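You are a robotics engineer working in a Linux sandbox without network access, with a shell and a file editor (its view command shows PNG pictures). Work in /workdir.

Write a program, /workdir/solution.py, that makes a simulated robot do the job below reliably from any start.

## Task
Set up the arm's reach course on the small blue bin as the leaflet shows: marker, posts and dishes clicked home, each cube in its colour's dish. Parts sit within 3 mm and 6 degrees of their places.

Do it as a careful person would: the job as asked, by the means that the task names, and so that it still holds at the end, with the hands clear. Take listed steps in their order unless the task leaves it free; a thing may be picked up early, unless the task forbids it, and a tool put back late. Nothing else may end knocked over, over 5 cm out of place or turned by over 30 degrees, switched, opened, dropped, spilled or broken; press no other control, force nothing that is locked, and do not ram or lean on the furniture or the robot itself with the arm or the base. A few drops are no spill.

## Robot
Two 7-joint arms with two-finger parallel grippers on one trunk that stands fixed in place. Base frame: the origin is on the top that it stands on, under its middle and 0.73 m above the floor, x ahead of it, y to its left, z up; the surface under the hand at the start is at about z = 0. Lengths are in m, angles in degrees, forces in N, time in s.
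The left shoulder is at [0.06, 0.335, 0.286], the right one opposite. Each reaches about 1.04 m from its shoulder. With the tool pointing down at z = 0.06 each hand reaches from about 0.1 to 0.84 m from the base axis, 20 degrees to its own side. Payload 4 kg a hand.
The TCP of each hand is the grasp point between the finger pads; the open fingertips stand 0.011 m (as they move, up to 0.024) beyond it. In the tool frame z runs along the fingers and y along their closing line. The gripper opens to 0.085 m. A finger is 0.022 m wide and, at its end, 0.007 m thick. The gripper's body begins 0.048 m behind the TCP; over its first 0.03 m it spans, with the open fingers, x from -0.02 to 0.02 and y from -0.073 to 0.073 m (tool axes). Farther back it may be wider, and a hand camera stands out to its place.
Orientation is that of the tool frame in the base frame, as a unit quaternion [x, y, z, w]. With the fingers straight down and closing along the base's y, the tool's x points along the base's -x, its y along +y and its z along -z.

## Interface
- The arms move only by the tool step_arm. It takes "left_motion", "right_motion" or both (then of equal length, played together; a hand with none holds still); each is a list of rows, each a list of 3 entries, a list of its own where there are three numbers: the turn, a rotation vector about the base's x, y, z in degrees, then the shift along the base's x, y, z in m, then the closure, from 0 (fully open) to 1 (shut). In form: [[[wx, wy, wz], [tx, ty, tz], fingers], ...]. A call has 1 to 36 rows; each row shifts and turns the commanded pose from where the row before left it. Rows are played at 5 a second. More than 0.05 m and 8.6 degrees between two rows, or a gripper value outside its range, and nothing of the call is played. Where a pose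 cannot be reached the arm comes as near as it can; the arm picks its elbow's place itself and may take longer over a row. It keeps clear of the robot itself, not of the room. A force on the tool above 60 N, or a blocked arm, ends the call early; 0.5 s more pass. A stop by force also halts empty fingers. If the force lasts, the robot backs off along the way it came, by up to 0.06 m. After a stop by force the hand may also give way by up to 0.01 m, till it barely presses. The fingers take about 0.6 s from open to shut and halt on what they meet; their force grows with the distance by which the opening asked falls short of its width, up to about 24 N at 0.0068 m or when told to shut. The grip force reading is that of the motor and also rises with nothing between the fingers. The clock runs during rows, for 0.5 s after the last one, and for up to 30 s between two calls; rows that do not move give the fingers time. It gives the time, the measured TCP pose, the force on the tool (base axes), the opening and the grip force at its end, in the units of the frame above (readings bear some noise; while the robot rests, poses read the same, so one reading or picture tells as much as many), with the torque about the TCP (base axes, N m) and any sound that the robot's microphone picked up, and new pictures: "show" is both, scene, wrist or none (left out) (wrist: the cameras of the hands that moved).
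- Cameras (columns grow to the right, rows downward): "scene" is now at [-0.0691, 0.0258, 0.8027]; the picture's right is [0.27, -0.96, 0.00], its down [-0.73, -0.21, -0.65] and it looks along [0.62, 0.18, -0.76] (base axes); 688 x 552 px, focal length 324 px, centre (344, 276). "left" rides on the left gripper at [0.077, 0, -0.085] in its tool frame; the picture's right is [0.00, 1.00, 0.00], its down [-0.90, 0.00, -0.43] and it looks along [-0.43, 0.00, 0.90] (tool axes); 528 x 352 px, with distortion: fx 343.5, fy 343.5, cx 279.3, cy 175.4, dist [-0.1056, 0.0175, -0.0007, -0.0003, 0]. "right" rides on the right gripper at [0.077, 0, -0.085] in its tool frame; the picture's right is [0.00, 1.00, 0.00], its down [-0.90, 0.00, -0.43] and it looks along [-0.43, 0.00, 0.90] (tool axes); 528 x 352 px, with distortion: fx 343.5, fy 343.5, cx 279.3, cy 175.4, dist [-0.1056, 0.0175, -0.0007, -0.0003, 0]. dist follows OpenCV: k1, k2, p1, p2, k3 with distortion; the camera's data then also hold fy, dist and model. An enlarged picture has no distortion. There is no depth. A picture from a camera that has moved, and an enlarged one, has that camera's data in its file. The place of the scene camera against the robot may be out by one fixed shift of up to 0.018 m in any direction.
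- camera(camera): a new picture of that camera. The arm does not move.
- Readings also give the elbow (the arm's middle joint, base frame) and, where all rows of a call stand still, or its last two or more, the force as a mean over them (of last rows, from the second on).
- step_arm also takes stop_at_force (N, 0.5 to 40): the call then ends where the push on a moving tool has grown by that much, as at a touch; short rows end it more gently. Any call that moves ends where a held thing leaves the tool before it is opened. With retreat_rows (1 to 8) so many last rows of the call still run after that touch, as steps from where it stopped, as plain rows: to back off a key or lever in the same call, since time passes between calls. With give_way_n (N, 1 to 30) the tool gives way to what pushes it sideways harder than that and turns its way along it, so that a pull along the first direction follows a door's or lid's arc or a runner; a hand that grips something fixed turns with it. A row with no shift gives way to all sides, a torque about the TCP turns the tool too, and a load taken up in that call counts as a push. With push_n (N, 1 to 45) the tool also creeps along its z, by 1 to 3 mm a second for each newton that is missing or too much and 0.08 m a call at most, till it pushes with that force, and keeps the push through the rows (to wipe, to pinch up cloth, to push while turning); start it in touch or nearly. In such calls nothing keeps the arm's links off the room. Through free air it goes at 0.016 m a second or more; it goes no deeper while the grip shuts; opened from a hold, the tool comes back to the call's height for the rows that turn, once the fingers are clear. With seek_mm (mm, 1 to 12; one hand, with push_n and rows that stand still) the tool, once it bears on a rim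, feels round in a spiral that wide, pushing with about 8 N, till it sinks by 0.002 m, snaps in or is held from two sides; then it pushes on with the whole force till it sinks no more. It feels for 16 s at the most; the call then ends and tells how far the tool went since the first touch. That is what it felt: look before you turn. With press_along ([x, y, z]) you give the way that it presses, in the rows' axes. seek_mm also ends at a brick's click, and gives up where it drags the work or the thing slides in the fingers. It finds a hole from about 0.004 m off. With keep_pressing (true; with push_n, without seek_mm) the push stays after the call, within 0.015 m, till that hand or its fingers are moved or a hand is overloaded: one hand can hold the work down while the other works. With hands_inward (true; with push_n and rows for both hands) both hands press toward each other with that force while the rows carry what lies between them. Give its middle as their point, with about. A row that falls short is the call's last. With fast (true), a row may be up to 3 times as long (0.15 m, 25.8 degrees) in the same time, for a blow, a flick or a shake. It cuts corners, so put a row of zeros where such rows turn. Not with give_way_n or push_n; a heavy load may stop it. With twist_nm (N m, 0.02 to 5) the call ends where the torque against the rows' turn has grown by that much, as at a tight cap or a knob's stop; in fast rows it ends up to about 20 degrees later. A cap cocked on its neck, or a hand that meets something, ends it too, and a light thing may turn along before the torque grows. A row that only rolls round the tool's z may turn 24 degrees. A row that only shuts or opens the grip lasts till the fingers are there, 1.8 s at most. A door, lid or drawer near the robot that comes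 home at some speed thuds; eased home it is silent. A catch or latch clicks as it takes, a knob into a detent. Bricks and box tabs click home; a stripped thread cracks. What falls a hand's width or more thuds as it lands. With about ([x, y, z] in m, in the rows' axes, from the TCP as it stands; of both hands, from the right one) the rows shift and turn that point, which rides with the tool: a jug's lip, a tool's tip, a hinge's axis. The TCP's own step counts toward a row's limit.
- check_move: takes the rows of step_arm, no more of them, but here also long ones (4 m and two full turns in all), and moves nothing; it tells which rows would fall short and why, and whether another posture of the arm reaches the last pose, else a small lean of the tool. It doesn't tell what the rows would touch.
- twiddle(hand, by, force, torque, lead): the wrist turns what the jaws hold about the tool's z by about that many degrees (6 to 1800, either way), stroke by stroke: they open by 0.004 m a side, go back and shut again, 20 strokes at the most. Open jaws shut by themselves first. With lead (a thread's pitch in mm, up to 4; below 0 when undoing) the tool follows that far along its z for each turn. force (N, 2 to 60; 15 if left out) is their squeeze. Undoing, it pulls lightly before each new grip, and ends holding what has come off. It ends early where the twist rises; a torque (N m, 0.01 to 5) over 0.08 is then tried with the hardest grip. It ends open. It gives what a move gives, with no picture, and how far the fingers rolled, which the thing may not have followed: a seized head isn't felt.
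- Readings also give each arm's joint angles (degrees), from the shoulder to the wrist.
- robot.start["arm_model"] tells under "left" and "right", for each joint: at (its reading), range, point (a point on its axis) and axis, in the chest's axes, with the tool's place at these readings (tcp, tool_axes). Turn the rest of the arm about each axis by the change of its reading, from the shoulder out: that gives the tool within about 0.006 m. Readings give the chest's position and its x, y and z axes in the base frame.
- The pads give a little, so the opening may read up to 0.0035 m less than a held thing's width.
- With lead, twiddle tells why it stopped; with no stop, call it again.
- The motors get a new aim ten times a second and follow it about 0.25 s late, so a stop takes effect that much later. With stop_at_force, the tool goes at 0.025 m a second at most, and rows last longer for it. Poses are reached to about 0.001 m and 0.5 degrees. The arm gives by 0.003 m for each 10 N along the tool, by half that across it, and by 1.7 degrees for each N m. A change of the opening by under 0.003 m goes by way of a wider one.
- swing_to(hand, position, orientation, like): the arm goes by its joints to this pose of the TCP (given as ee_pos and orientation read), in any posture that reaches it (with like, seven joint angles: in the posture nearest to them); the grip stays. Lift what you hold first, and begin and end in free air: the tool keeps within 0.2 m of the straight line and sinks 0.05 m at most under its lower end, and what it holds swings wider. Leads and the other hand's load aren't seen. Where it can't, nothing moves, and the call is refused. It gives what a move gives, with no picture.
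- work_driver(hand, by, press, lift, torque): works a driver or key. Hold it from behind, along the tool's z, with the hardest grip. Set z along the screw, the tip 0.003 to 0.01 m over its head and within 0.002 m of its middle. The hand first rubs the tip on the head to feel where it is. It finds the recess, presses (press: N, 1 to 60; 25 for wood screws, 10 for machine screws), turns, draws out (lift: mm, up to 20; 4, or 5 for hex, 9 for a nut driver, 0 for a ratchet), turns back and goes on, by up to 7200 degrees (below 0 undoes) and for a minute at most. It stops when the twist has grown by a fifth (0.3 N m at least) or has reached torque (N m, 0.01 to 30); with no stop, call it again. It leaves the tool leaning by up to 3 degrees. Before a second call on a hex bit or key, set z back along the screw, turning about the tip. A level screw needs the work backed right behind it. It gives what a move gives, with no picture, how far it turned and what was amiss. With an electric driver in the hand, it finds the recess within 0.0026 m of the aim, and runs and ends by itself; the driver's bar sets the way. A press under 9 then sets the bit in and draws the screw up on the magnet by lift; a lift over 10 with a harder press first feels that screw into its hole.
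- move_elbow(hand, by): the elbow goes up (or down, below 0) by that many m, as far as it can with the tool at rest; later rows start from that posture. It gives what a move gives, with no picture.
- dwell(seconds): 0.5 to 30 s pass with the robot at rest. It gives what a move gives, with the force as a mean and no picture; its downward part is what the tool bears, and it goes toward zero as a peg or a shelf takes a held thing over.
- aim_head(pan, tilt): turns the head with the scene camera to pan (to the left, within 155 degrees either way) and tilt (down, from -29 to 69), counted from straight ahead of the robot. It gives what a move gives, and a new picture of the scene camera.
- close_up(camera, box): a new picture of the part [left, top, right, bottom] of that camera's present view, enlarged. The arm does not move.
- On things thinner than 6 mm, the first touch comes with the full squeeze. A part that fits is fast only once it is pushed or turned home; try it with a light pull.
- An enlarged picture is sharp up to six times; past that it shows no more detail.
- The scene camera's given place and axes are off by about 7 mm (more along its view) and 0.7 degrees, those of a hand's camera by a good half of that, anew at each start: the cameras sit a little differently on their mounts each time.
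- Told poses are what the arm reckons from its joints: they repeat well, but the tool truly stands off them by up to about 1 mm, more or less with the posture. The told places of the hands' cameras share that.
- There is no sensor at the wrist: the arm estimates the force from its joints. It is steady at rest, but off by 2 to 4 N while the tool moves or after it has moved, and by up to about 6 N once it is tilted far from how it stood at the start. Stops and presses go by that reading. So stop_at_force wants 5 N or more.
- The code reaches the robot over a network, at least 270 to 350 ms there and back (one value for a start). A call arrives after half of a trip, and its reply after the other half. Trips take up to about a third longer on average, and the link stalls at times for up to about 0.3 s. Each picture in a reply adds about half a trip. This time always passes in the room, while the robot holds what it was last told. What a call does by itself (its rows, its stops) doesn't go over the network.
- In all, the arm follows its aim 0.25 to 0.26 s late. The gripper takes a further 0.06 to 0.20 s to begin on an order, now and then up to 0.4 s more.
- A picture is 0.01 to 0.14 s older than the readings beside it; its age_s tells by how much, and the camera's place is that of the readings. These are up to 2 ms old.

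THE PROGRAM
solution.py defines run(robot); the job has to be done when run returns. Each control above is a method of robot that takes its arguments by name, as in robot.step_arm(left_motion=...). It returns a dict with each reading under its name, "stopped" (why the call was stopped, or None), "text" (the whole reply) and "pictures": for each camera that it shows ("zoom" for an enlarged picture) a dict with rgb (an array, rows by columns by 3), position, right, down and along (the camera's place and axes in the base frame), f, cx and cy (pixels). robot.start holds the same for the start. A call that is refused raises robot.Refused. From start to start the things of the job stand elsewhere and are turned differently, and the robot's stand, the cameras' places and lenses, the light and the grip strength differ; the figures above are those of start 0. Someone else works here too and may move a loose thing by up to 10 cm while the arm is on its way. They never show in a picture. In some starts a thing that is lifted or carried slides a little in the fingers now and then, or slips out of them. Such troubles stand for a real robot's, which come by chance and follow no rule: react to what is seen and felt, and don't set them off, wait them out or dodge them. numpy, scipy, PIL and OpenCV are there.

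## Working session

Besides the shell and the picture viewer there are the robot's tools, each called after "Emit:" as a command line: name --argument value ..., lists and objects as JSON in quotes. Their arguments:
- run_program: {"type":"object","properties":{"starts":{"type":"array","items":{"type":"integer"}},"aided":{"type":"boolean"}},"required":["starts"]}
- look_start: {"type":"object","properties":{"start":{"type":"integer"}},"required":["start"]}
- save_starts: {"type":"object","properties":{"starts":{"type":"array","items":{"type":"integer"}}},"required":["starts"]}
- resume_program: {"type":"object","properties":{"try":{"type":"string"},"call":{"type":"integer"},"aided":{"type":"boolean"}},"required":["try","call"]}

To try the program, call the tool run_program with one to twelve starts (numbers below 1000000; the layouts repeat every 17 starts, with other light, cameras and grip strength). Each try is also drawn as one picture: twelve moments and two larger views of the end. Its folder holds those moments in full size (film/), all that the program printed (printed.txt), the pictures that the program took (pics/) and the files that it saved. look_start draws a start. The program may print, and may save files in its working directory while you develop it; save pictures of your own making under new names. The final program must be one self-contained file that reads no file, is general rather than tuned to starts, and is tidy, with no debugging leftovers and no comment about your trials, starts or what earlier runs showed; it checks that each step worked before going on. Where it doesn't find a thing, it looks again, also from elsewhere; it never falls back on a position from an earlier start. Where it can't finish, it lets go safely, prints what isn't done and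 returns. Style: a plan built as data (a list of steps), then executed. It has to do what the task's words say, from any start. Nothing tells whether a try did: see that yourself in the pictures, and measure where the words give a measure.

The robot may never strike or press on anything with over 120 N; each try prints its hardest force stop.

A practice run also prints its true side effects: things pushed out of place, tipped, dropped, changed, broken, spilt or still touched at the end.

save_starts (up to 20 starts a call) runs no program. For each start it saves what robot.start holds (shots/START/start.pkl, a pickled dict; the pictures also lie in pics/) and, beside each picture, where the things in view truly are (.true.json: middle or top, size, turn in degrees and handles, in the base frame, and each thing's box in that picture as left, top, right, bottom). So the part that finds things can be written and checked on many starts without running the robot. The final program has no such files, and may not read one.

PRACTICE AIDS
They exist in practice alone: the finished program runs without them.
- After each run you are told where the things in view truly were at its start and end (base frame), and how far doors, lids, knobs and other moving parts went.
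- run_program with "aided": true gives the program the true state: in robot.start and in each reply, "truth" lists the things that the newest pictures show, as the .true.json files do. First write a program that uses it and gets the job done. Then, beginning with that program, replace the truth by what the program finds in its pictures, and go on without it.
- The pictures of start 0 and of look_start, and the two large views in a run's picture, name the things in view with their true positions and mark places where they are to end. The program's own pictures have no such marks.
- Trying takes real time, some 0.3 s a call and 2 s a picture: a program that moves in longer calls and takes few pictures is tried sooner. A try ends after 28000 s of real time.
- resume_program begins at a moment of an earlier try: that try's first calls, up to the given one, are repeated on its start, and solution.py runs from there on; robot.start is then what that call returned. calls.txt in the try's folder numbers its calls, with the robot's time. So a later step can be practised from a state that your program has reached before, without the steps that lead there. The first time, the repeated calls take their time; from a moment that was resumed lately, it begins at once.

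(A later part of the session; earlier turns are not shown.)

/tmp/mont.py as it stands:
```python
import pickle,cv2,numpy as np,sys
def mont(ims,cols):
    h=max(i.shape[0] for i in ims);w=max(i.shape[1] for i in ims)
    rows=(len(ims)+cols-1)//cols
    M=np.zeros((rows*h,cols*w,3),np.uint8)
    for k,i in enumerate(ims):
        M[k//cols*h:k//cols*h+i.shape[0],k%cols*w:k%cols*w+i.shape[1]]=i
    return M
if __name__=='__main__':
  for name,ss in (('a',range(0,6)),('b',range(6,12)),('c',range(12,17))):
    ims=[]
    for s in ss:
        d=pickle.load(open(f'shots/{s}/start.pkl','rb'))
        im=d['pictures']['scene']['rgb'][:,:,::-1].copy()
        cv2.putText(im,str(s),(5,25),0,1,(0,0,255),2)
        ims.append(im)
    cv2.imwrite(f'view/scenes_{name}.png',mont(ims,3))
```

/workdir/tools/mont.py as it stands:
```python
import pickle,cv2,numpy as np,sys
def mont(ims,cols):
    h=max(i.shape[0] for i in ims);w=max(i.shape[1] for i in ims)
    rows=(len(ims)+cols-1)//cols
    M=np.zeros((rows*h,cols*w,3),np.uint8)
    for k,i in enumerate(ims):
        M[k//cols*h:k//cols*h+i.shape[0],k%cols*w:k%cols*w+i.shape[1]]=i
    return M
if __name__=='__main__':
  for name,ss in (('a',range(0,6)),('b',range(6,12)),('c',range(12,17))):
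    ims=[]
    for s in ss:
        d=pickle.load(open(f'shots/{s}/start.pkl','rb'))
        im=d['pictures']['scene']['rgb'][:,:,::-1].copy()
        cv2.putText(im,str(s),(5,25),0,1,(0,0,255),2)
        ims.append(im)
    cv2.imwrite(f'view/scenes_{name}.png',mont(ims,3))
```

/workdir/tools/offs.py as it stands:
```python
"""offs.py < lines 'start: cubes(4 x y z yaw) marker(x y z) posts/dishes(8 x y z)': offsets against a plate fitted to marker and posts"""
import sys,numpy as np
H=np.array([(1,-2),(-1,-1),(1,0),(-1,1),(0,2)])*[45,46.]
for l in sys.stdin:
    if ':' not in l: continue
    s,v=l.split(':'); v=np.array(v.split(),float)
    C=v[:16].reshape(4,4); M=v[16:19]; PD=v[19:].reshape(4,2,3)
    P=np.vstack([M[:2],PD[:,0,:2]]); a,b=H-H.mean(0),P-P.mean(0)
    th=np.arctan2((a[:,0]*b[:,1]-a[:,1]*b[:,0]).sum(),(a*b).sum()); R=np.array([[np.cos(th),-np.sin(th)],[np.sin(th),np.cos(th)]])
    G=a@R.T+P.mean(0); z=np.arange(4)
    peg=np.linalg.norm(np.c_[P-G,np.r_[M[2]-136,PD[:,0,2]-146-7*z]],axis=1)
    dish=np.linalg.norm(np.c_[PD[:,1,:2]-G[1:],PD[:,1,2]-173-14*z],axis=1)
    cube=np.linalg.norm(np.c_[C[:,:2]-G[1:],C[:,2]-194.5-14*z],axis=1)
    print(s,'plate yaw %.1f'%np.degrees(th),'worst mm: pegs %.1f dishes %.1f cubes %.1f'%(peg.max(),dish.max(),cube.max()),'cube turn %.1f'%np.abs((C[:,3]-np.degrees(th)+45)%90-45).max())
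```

View /workdir/view/last.png

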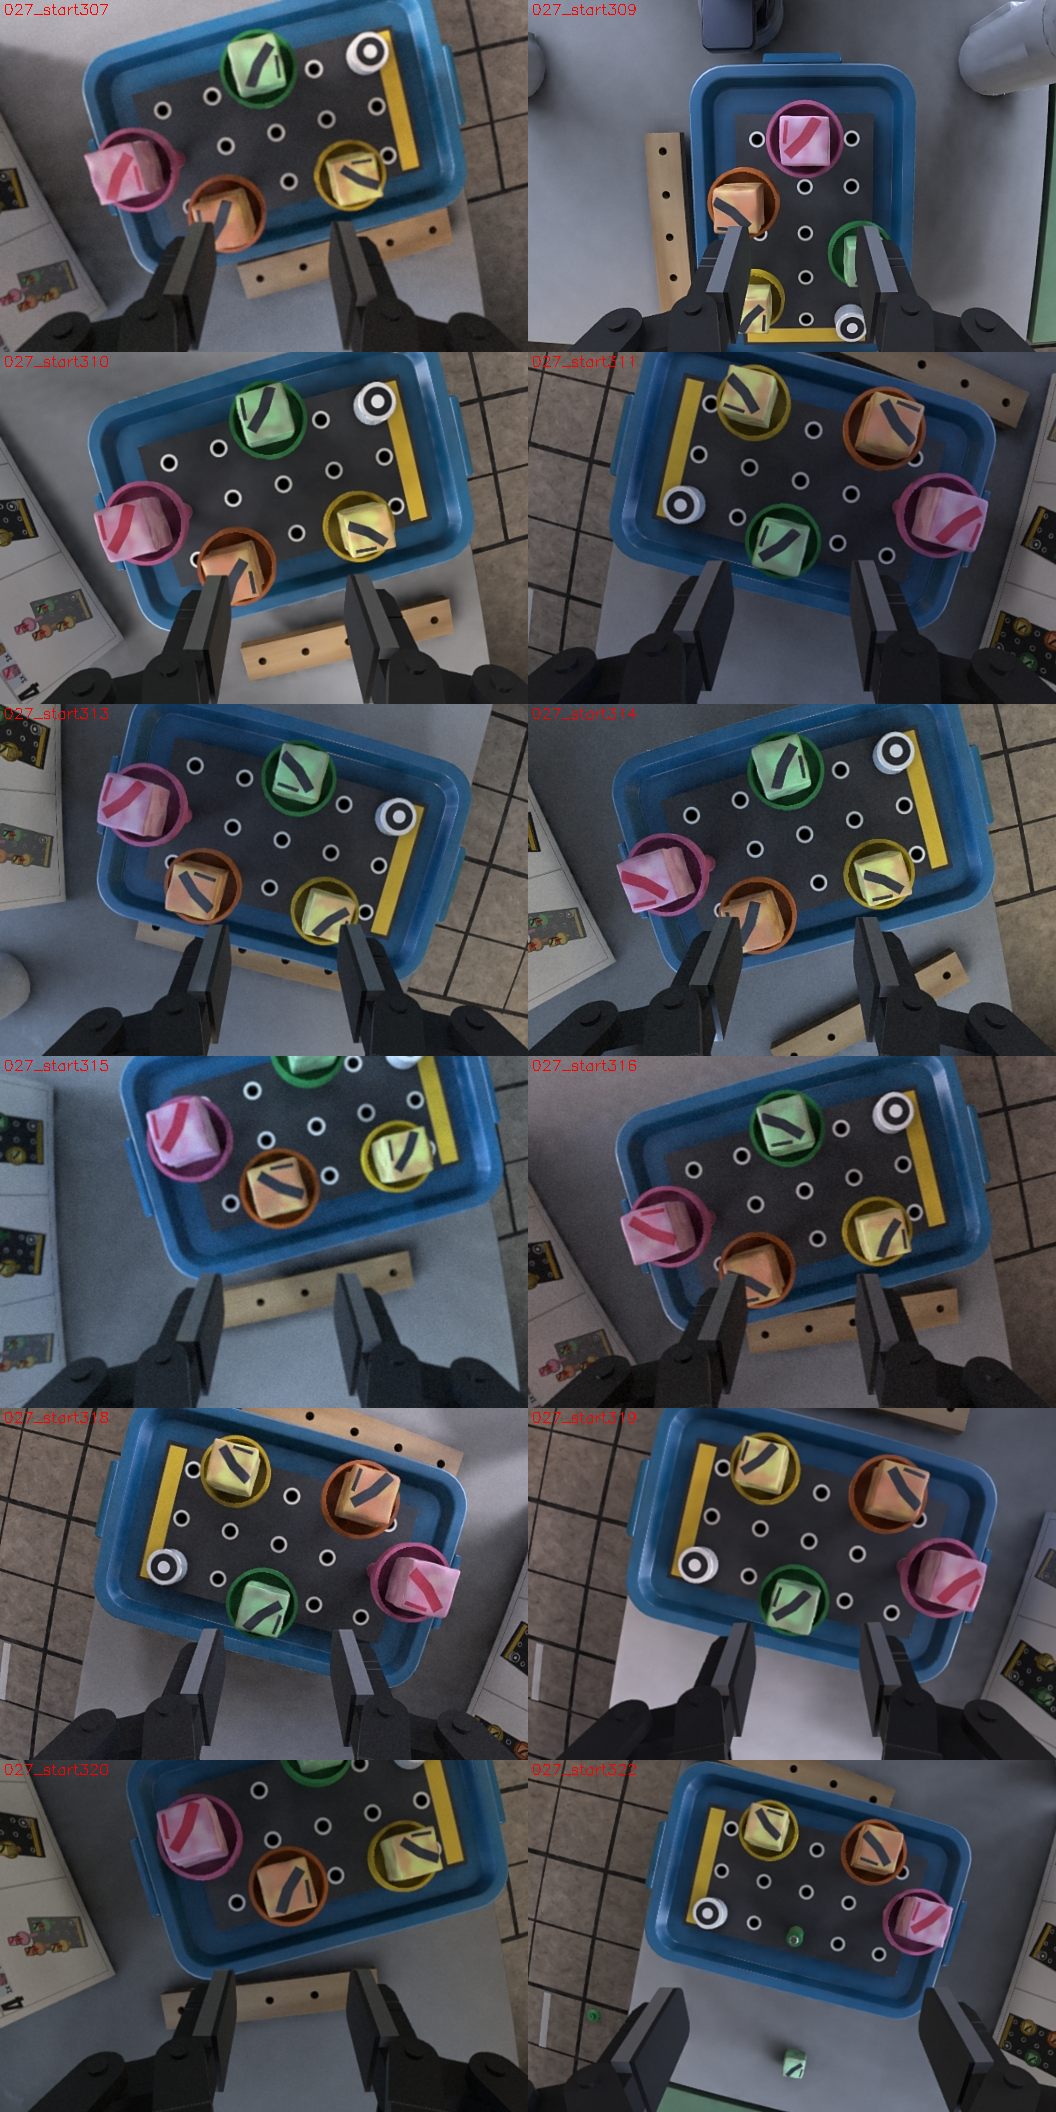

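```bash
cd /workdir && python3 tools/offs.py <<'EOF'
309: 303 33 194 1 257 125 209 0 212 32 223 -89 165 78 237 180 348 124 136 303 34 146 303 34 173 256 123 153 256 123 187 211 33 160 211 33 201 164 78 167 164 78 215
311: 591 163 194 -45 622 260 209 -134 527 229 223 135 525 293 237 46 687 195 136 591 164 146 591 164 173 622 260 153 622 260 187 526 228 160 526 228 201 525 293 167 525 293 215
315: 555 200 194 46 586 296 209 45 490 265 222 -44 491 328 237 46 652 231 136 556 199 146 556 199 173 586 296 153 586 296 187 490 264 160 490 264 201 489 328 167 489 328 215
316: 519 234 195 -135 548 330 209 135 453 299 222 136 451 363 237 -45 614 266 136 519 234 146 519 234 173 549 331 153 549 331 187 453 299 160 453 299 201 452 363 167 453 363 215
318: 591 165 194 136 621 261 209 45 524 229 223 -135 524 294 236 -44 686 195 136 590 164 146 591 164 173 621 260 153 622 260 187 525 229 160 525 229 201 524 293 167 524 293 215
320: 591 162 194 -45 621 258 208 135 525 227 223 -135 525 291 236 45 687 194 136 591 162 146 591 162 173 622 258 153 622 258 187 526 227 160 527 227 201 525 291 167 525 291 215
307: 589 165 194 -45 620 260 209 -136 525 229 223 45 524 294 237 -135 685 196 136 589 164 146 589 164 173 620 261 153 620 261 187 524 230 160 525 230 201 524 294 167 524 294 215
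313: 521 234 194 -135 551 331 209 136 455 299 223 -45 453 363 237 45 616 266 136 520 234 146 520 234 173 551 330 153 551 330 187 455 299 160 456 299 201 454 363 167 454 363 215
314: 588 161 194 137 617 258 208 -133 523 225 222 47 520 288 237 136 685 194 136 589 161 146 589 161 173 618 258 153 619 257 187 523 224 160 523 225 201 521 289 167 521 289 215
319: 592 164 195 -134 623 261 209 -135 526 229 223 135 526 292 237 45 688 195 136 592 163 146 592 163 173 622 260 153 623 260 187 527 228 160 528 227 201 526 293 167 526 293 215
310: 591 162 194 135 621 260 209 46 525 228 223 -135 523 293 237 45 687 195 136 591 163 146 591 163 173 622 259 153 622 259 187 525 228 160 526 228 201 524 292 167 525 292 215
EOF
cat tools/seq.py | head -30; ls runs/027_start322/pics | grep png | tr '\n' ' ' | head -c 2500; echo; sed -n 140,215p runs/027_start322/calls.txt | tr '\n' ';'
```

```text
309 plate yaw 90.4 worst mm: pegs 0.5 dishes 0.5 cubes 1.9 cube turn 0.6
311 plate yaw 45.2 worst mm: pegs 0.5 dishes 0.5 cubes 1.3 cube turn 0.8
315 plate yaw 45.5 worst mm: pegs 0.4 dishes 0.4 cubes 2.1 cube turn 0.5
316 plate yaw 45.4 worst mm: pegs 0.5 dishes 1.2 cubes 1.3 cube turn 0.6
318 plate yaw 45.1 worst mm: pegs 0.2 dishes 1.0 cubes 1.6 cube turn 0.9
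320 plate yaw 45.2 worst mm: pegs 0.5 dishes 1.2 cubes 1.1 cube turn 0.2
307 plate yaw 44.9 worst mm: pegs 0.7 dishes 1.0 cubes 1.3 cube turn 0.9
313 plate yaw 45.2 worst mm: pegs 0.5 dishes 1.2 cubes 1.0 cube turn 0.8
314 plate yaw 46.3 worst mm: pegs 0.5 dishes 1.0 cubes 1.4 cube turn 0.7
319 plate yaw 45.2 worst mm: pegs 0.7 dishes 1.8 cubes 1.4 cube turn 0.8
310 plate yaw 45.4 worst mm: pegs 0.7 dishes 0.7 cubes 1.7 cube turn 0.6
"""seq.py out.png rundir first last [scale] [cols]: montage of a run's pictures"""
import sys,glob,os,cv2,json,numpy as np
sys.path.insert(0,'/workdir/tools')
from mont import mont
out,d,a,b=sys.argv[1],sys.argv[2],int(sys.argv[3]),int(sys.argv[4])
sc=float(sys.argv[5]) if len(sys.argv)>5 else 0.6
cols=int(sys.argv[6]) if len(sys.argv)>6 else 4
ims=[]
for f in sorted(glob.glob(d+'/pics/*.png'),key=lambda f:int(os.path.basename(f).split('_')[0])):
    n=int(os.path.basename(f).split('_')[0])
    if a<=n<=b:
        im=cv2.resize(cv2.imread(f),None,fx=sc,fy=sc,interpolation=cv2.INTER_AREA)
        j=json.load(open(f[:-4]+'.json')) if os.path.exists(f[:-4]+'.json') else {}
        cv2.putText(im,os.path.basename(f)[:-4],(3,14),0,0.5,(0,0,255),1)
        ims.append(im)
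        print(os.path.basename(f),np.round(j.get('position',[0,0,0]),3),np.round(j.get('along',[0,0,0]),2),j.get('t',''))
cv2.imwrite(out,mont(ims,cols))
000_left.png 000_right.png 000_scene.png 004_scene.png 005_zoom.png 006_zoom.png 011_left.png 014_left.png 020_left.png 022_left.png 029_left.png 032_left.png 035_left.png 041_left.png 045_left.png 049_left.png 052_left.png 055_left.png 063_left.png 068_left.png 071_left.png 074_left.png 078_left.png 080_left.png 088_left.png 092_left.png 094_left.png 097_left.png 102_left.png 104_left.png 110_left.png 113_left.png 116_left.png 119_left.png 123_left.png 126_left.png 131_left.png 135_left.png 137_left.png 140_left.png 145_left.png 147_left.png 153_left.png 157_left.png 160_left.png 163_left.png 167_left.png 169_left.png 178_left.png 183_left.png 185_left.png 188_left.png 194_left.png 196_left.png 201_left.png 203_left.png 211_left.png 213_left.png 215_left.png 217_left.png 219_left.png 222_left.png 224_left.png 226_left.png 228_left.png 230_left.png 233_left.png 235_left.png 237_left.png 240_left.png 244_left.png 247_left.png 249_left.png 252_right.png 256_right.png 260_right.png 262_right.png 265_right.png 267_right.png 269_right.png 271_right.png 274_right.png 276_right.png 279_right.png 282_right.png 285_right.png 288_right.png 292_right.png 294_right.png 296_right.png 298_right.png 301_right.png 305_right.png 307_right.png 309_right.png 311_right.png 313_right.png 315_right.png 318_right.png 320_right.png 323_right.png 326_right.png 329_right.png 333_right.png 337_left.png 339_left.png 341_left.png 343_left.png 346_left.png 348_left.png 351_left.png 356_left.png 359_left.png 361_left.png 364_left.png 367_left.png 369_left.png 372_left.png 375_left.png 377_left.png 386_left.png 389_left.png 391_left.png 394_left.png 397_left.png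 399_left.png 408_left.png 411_left.png 414_left.png 416_left.png 424_left.png 426_left.png 428_left.png 430_left.png 432_left.png 434_left.png 436_left.png 438_left.png 440_left.png 443_left.png 445_left.png 447_left.png 449_left.png 452_left.png 456_left.png 461_left.png 463_left.png 467_right.png 469_right.png 471_right.png 473_right.png 475_right.png 477_right.png 479_right.png 482_right.png 484_right.png 487_right.png 491_right.png 493_right.png 495_right.png 497_right.png 499_right.png 501_right.png 503_right.png 505_right.png 508_right.png 511_right.png 513_right.png 515_right.png 517_right.png 520_right.png 523_right.png 525_right.png 528_right.png 532_left.png 534_left.png 536_left.png 538_left.png 540_left.png 542_left.png 545_left.png 549_left.png 555_left.png 559_left.png 562_left.png 564_left.png 566_left.png 568_left
140 333.6 s step_arm;141 336.4 s step_arm;142 337.4 s step_arm;143 339.9 s step_arm;144 341.2 s step_arm;145 343.7 s step_arm;146 344.0 s camera;147 346.1 s step_arm;148 348.7 s swing_to;149 350.1 s swing_to;150 350.4 s camera;151 354.7 s step_arm;152 355.1 s camera;153 357.3 s step_arm;154 359.1 s step_arm;155 359.4 s camera;156 362.9 s step_arm;157 364.7 s step_arm;158 367.2 s step_arm;159 371.1 s swing_to;160 371.5 s camera;161 376.1 s swing_to;162 376.4 s camera;163 380.9 s step_arm;164 384.6 s swing_to;165 388.4 s swing_to;166 388.9 s camera;167 393.4 s step_arm;168 393.8 s camera;169 396.2 s step_arm;170 398.1 s step_arm;171 401.4 s step_arm;172 402.7 s step_arm;173 405.0 s step_arm;174 407.9 s swing_to;175 408.3 s camera;176 411.5 s swing_to;177 411.8 s camera;178 415.8 s swing_to;179 416.1 s camera;180 421.0 s swing_to;181 421.4 s camera;182 425.8 s swing_to;183 426.1 s camera;184 432.9 s swing_to;185 433.2 s camera;186 436.5 s swing_to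;187 436.9 s camera;188 443.5 s swing_to;189 443.9 s camera;190 447.9 s swing_to;191 448.3 s camera;192 451.7 s swing_to;193 452.1 s camera;194 457.6 s swing_to;195 457.9 s camera;196 461.5 s swing_to;197 461.9 s camera;198 466.9 s swing_to;199 467.4 s camera;200 470.1 s swing_to;201 475.3 s swing_to;202 475.7 s camera;203 480.1 s swing_to;204 483.6 s swing_to;205 483.9 s camera;206 489.4 s swing_to;207 492.8 s swing_to;208 493.1 s camera;209 497.2 s swing_to;210 497.6 s camera;211 502.2 s swing_to;212 507.0 s swing_to;213 507.4 s camera;214 512.6 s swing_to;215 517.1 s swing_to;
```

```bash
cd /workdir && python3 tools/seq.py view/a.png runs/027_start322 178 217 0.9 4; sed -n 128,174p runs/027_start322/calls.txt | tr '\n' ';'
```

```text
178_left.png [0.619 0.26  0.357] [-0.56 -0.15 -0.81] 
183_left.png [0.799 0.366 0.225] [-0.27  0.   -0.96] 
185_left.png [0.811 0.366 0.15 ] [-0.27  0.   -0.96] 
188_left.png [0.811 0.365 0.126] [-0.26  0.01 -0.96] 
194_left.png [0.517 0.297 0.494] [-0.1  -0.06 -0.99] 
196_left.png [0.751 0.359 0.393] [-0.13  0.   -0.99] 
201_left.png [0.769 0.318 0.223] [ 0.06  0.24 -0.97] 
203_left.png [0.782 0.365 0.167] [ 0.06  0.24 -0.97] 
211_left.png [0.516 0.297 0.495] [-0.   -0.12 -0.99] 
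213_left.png [0.689 0.297 0.375] [ 0.19  0.11 -0.98] 
215_left.png [0.729 0.253 0.394] [-0.06 -0.1  -0.99] 
217_left.png [0.69  0.633 0.375] [ 0.13 -0.3  -0.95] 
128 311.8 s step_arm;129 312.2 s camera;130 314.5 s step_arm;131 316.4 s step_arm;132 316.8 s camera;133 319.5 s step_arm;134 320.9 s swing_to;135 323.2 s swing_to;136 323.5 s camera;137 327.9 s step_arm;138 328.3 s camera;139 330.0 s step_arm;140 333.6 s step_arm;141 336.4 s step_arm;142 337.4 s step_arm;143 339.9 s step_arm;144 341.2 s step_arm;145 343.7 s step_arm;146 344.0 s camera;147 346.1 s step_arm;148 348.7 s swing_to;149 350.1 s swing_to;150 350.4 s camera;151 354.7 s step_arm;152 355.1 s camera;153 357.3 s step_arm;154 359.1 s step_arm;155 359.4 s camera;156 362.9 s step_arm;157 364.7 s step_arm;158 367.2 s step_arm;159 371.1 s swing_to;160 371.5 s camera;161 376.1 s swing_to;162 376.4 s camera;163 380.9 s step_arm;164 384.6 s swing_to;165 388.4 s swing_to;166 388.9 s camera;167 393.4 s step_arm;168 393.8 s camera;169 396.2 s step_arm;170 398.1 s step_arm;171 401.4 s step_arm;172 402.7 s step_arm;173 405.0 s step_arm;174 407.9 s swing_to;
```

View /workdir/view/a.png

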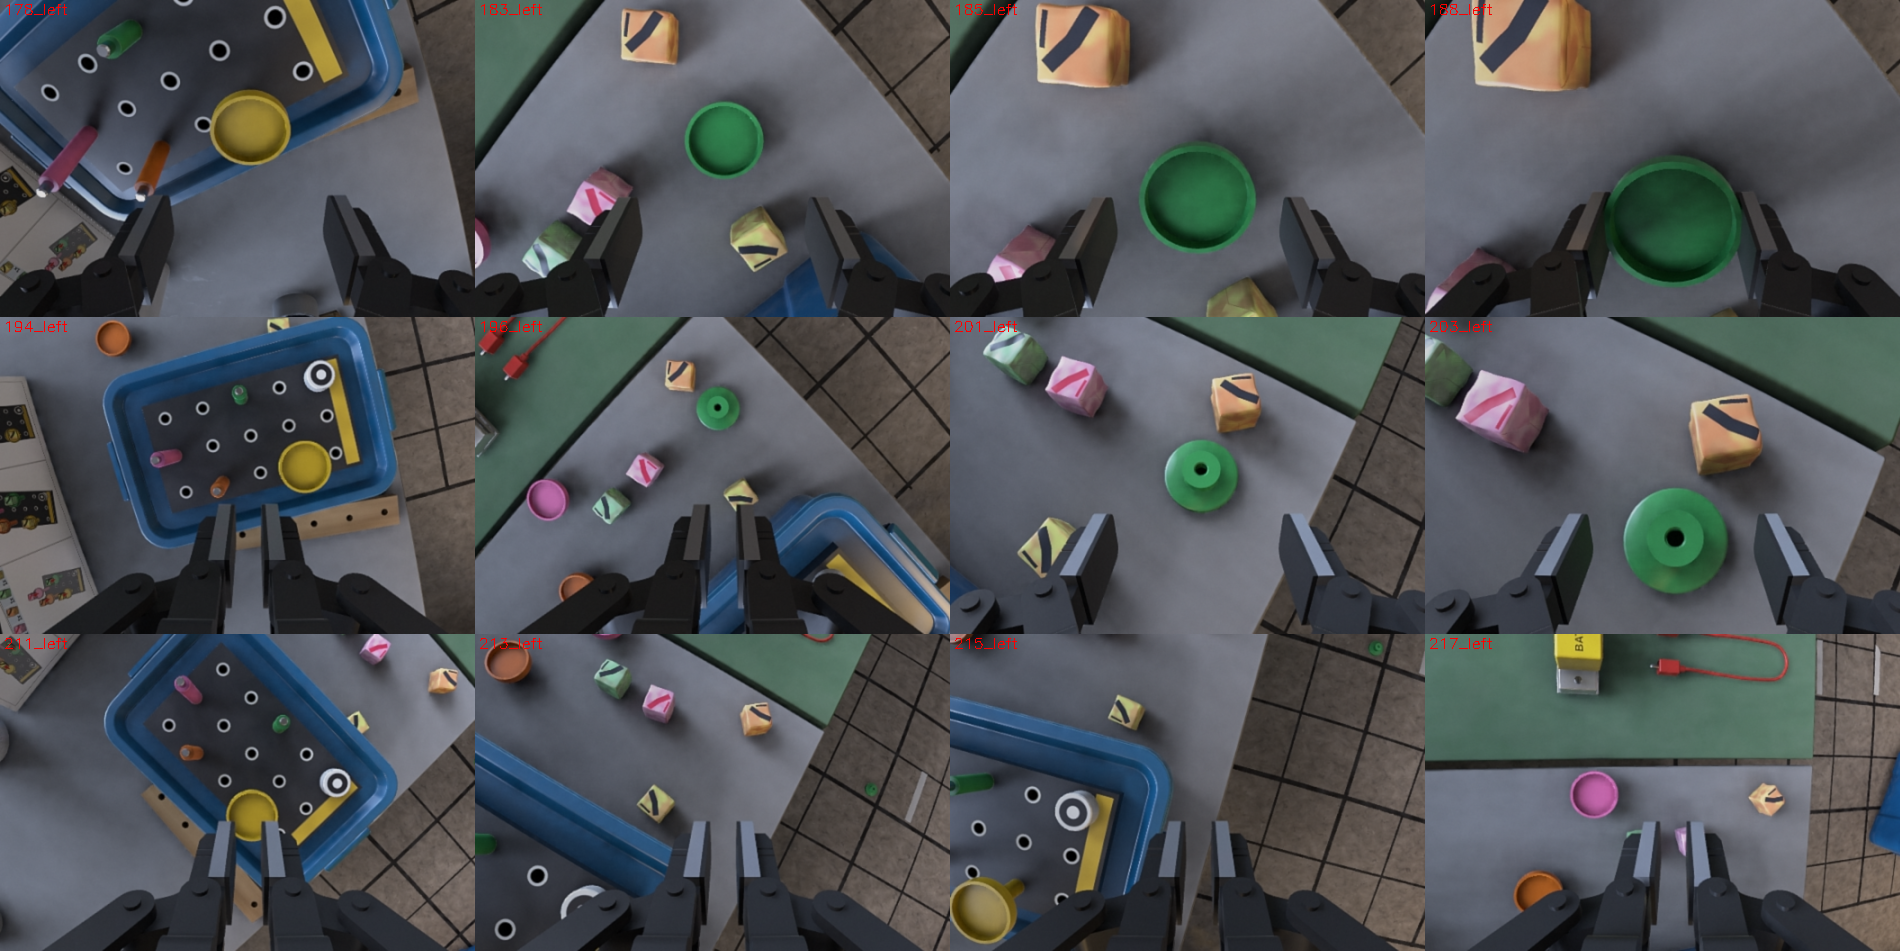

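```bash
cd /workdir && python3 - <<'EOF'
import glob,os,json
for run,lo,hi in (('027_start322',180,215),):
    calls=[l.split() for l in open(f'runs/{run}/calls.txt')]
    pics=sorted([p for p in glob.glob(f'runs/{run}/pics/*.png') if not os.path.basename(p).startswith('000')])
    k=0
    for c in calls:
        tag=''
        if c[3] in('camera','close_up','aim_head'): tag=os.path.basename(pics[k]); k+=1
        n=int(os.path.basename(pics[min(k,len(pics)-1)])[:3])
        if lo<=n<=hi: print(' '.join(c),tag)
EOF
ls runs/027_start322; cat runs/027_start322/pics/203_left.json | head -30; grep -h -B3 -A12 'dish.*tilt 1[78][0-9]->' runs/0[12]*_start*/log.txt | grep -v 'plate True\|plate False\|  look\|aim ok' | sed 's/ cpu[0-9]*//; s/ err\[[^]]*\]//' | cut -c1-170 | grep -A3 'tilt 1[78][0-9]->' | head -90
```

```text
146 344.0 s camera 178_left.png
147 346.1 s step_arm 
148 348.7 s swing_to 
149 350.1 s swing_to 
150 350.4 s camera 183_left.png
151 354.7 s step_arm 
152 355.1 s camera 185_left.png
153 357.3 s step_arm 
154 359.1 s step_arm 
155 359.4 s camera 188_left.png
156 362.9 s step_arm 
157 364.7 s step_arm 
158 367.2 s step_arm 
159 371.1 s swing_to 
160 371.5 s camera 194_left.png
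161 376.1 s swing_to 
162 376.4 s camera 196_left.png
163 380.9 s step_arm 
164 384.6 s swing_to 
165 388.4 s swing_to 
166 388.9 s camera 201_left.png
167 393.4 s step_arm 
168 393.8 s camera 203_left.png
169 396.2 s step_arm 
170 398.1 s step_arm 
171 401.4 s step_arm 
172 402.7 s step_arm 
173 405.0 s step_arm 
174 407.9 s swing_to 
175 408.3 s camera 211_left.png
176 411.5 s swing_to 
177 411.8 s camera 213_left.png
178 415.8 s swing_to 
calls.txt
film
film.png
pics
printed.txt
solution.py
{"position": [0.7815, 0.3647, 0.1668], "right": [0.9666, -0.2565, -0.0034], "down": [-0.2492, -0.9356, -0.2501], "along": [0.061, 0.2426, -0.9682], "f": 343.5, "cx": 279.3, "cy": 175.4, "fy": 343.5, "dist": [-0.1056, 0.0175, -0.0007, -0.0003, 0], "model": "radial", "age_s": 0.09} 473.1  move orange dish left lean-166 cost5.6 spare12 SIDE [0.63 0.48 0.03] tilt 172->172 propped
 493.1    closed 0.0532 30.0 [0.3, -0.1, 0.5]
 509.6  move orange dish left lean130 cost7.4 spare16 SIDE [0.62 0.49 0.04] tilt 172->90
 522.5    aim REPLAN s0.56 at[0.629, 0.481, 0.01] tilt179.2/180 moved [-1.0, -0.2, -5.5]
 522.5  move orange dish left lean130 cost12.1 spare16 SIDE [0.61 0.49 0.03] tilt 179->90 propped
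 545.4    closed 0.0528 29.6 [0.5, -2.0, 0.0]
 574.8  move orange dish left lean70 cost2.4 spare16 SIDE [0.63 0.49 0.03] tilt 90->42
 583.4    LOST orange dish score0.30
--
 508.9  move yellow dish left lean140 cost13.8 spare16 SIDE [0.27 0.15 0.03] tilt 180->75
 523.3    LOST yellow dish score0.90
 523.3    aim REPLAN s0.00 at[0.577, 0.51, 0.012] tilt180.0/180 moved [0.0, 0.0, 0.0]
 531.6  move yellow dish left lean140 cost13.2 spare16 SIDE [0.34 0.46 0.03] tilt 180->75
 548.6    closed 0.0533 19.6 [-1.2, -0.3, 2.0]
 571.1  move yellow dish left lean-90 cost7.2 spare16 SIDE [0.21 0.27 0.03] tilt 75->47
 584.0    LOST yellow dish score0.30
--
 694.4  move orange dish left lean140 cost11.0 spare16 SIDE [0.34 0.46 0.03] tilt 180->75
 710.1    closed 0.0524 19.8 [-1.2, 1.3, 1.0]
 737.4  move orange dish left lean-90 cost7.2 spare16 SIDE [0.21 0.27 0.03] tilt 75->47
 750.0    LOST orange dish score0.30
--
 818.5  move pink dish left lean-130 cost9.3 spare16 SIDE [0.59 0.66 0.03] tilt 180->90
 836.5    closed 0.0533 19.6 [-0.8, -0.5, 0.7]
 857.0  move pink dish left lean-40 cost2.1 spare16 SIDE [0.54 0.57 0.03] tilt 90->47
 865.5    LOST pink dish score0.30
--
 848.7  move yellow dish left lean140 cost9.4 spare16 SIDE [ 0.43 -0.06  0.03] tilt 180->90
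 868.1    closed 0.0527 31.7 [-0.7, 3.4, 1.4]
 891.3  move yellow dish right lean60 cost4.1 spare16 SIDE [ 0.53 -0.06  0.02] tilt 90->0
 908.2    LOST yellow dish score0.30
--
1024.2  move green dish left lean-130 cost9.5 spare16 SIDE [ 0.47 -0.06  0.03] tilt 180->90
1045.3    closed 0.0533 31.5 [0.2, 3.1, 0.4]
1066.8  move green dish left lean-50 cost2.3 spare16 SIDE [ 0.4  -0.13  0.03] tilt 90->47
1075.4    LOST green dish score0.30
--
2918.9  move green dish left lean-120 cost10.6 spare16 SIDE [0.91 0.29 0.03] tilt 180->75
2949.7    closed 0.0524 22.8 [0.8, 1.2, 3.0]
2980.4   confirm? green dish s0.30 at[0.924, 0.281, 0.025] tilt75.0/0
2986.5   confirm: green dish s1.00 at[0.898, 0.297, 0.012] tilt0.0/0
--
 855.9  move orange dish left lean-130 cost9.2 spare16 SIDE [0.76 0.49 0.03] tilt 180->90
 874.1    closed 0.0524 20.8 [-1.2, 0.8, 3.3]
 896.1   confirm? orange dish s0.30 at[0.762, 0.483, 0.026] tilt90.0/0
 901.2   confirm: orange dish s1.00 at[0.745, 0.527, 0.012] tilt0.0/0
```

```bash
cd /workdir && cmp solution.py view/solution_v10.py && wc -l solution.py src/*.py && cat runs/027_start322/printed.txt && sed -n 150,180p runs/027_start322/calls.txt
```

```text
  2228 solution.py
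   431 src/10_head.py
   517 src/20_see.py
   495 src/30_plan.py
   148 src/40_move.py
   633 src/50_job.py
   151 src/90_dev.py
  4603 total
put in the green dish: the green dish slipped out of the fingers
put in the green dish: the green dish slipped out of the fingers
put in the green dish: the green dish was not found
put in the green dish: the green dish was not found
put in the green dish: the green dish was not found
put in the green dish: the green dish was not found
put in the green dish: the green dish was not found
put in the green dish: the green dish was not found
put in the green dish: the green dish was not found
put in the green dish: the green dish was not found
put in the green dish: the green dish was not found
put in the green dish: the green dish was not found
put in the green dish: the green dish was not found
Not done: green dish, green cube
150 350.4 s camera
151 354.7 s step_arm
152 355.1 s camera
153 357.3 s step_arm
154 359.1 s step_arm
155 359.4 s camera
156 362.9 s step_arm
157 364.7 s step_arm
158 367.2 s step_arm
159 371.1 s swing_to
160 371.5 s camera
161 376.1 s swing_to
162 376.4 s camera
163 380.9 s step_arm
164 384.6 s swing_to
165 388.4 s swing_to
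166 388.9 s camera
167 393.4 s step_arm
168 393.8 s camera
169 396.2 s step_arm
170 398.1 s step_arm
171 401.4 s step_arm
172 402.7 s step_arm
173 405.0 s step_arm
174 407.9 s swing_to
175 408.3 s camera
176 411.5 s swing_to
177 411.8 s camera
178 415.8 s swing_to
179 416.1 s camera
180 421.0 s swing_to
```

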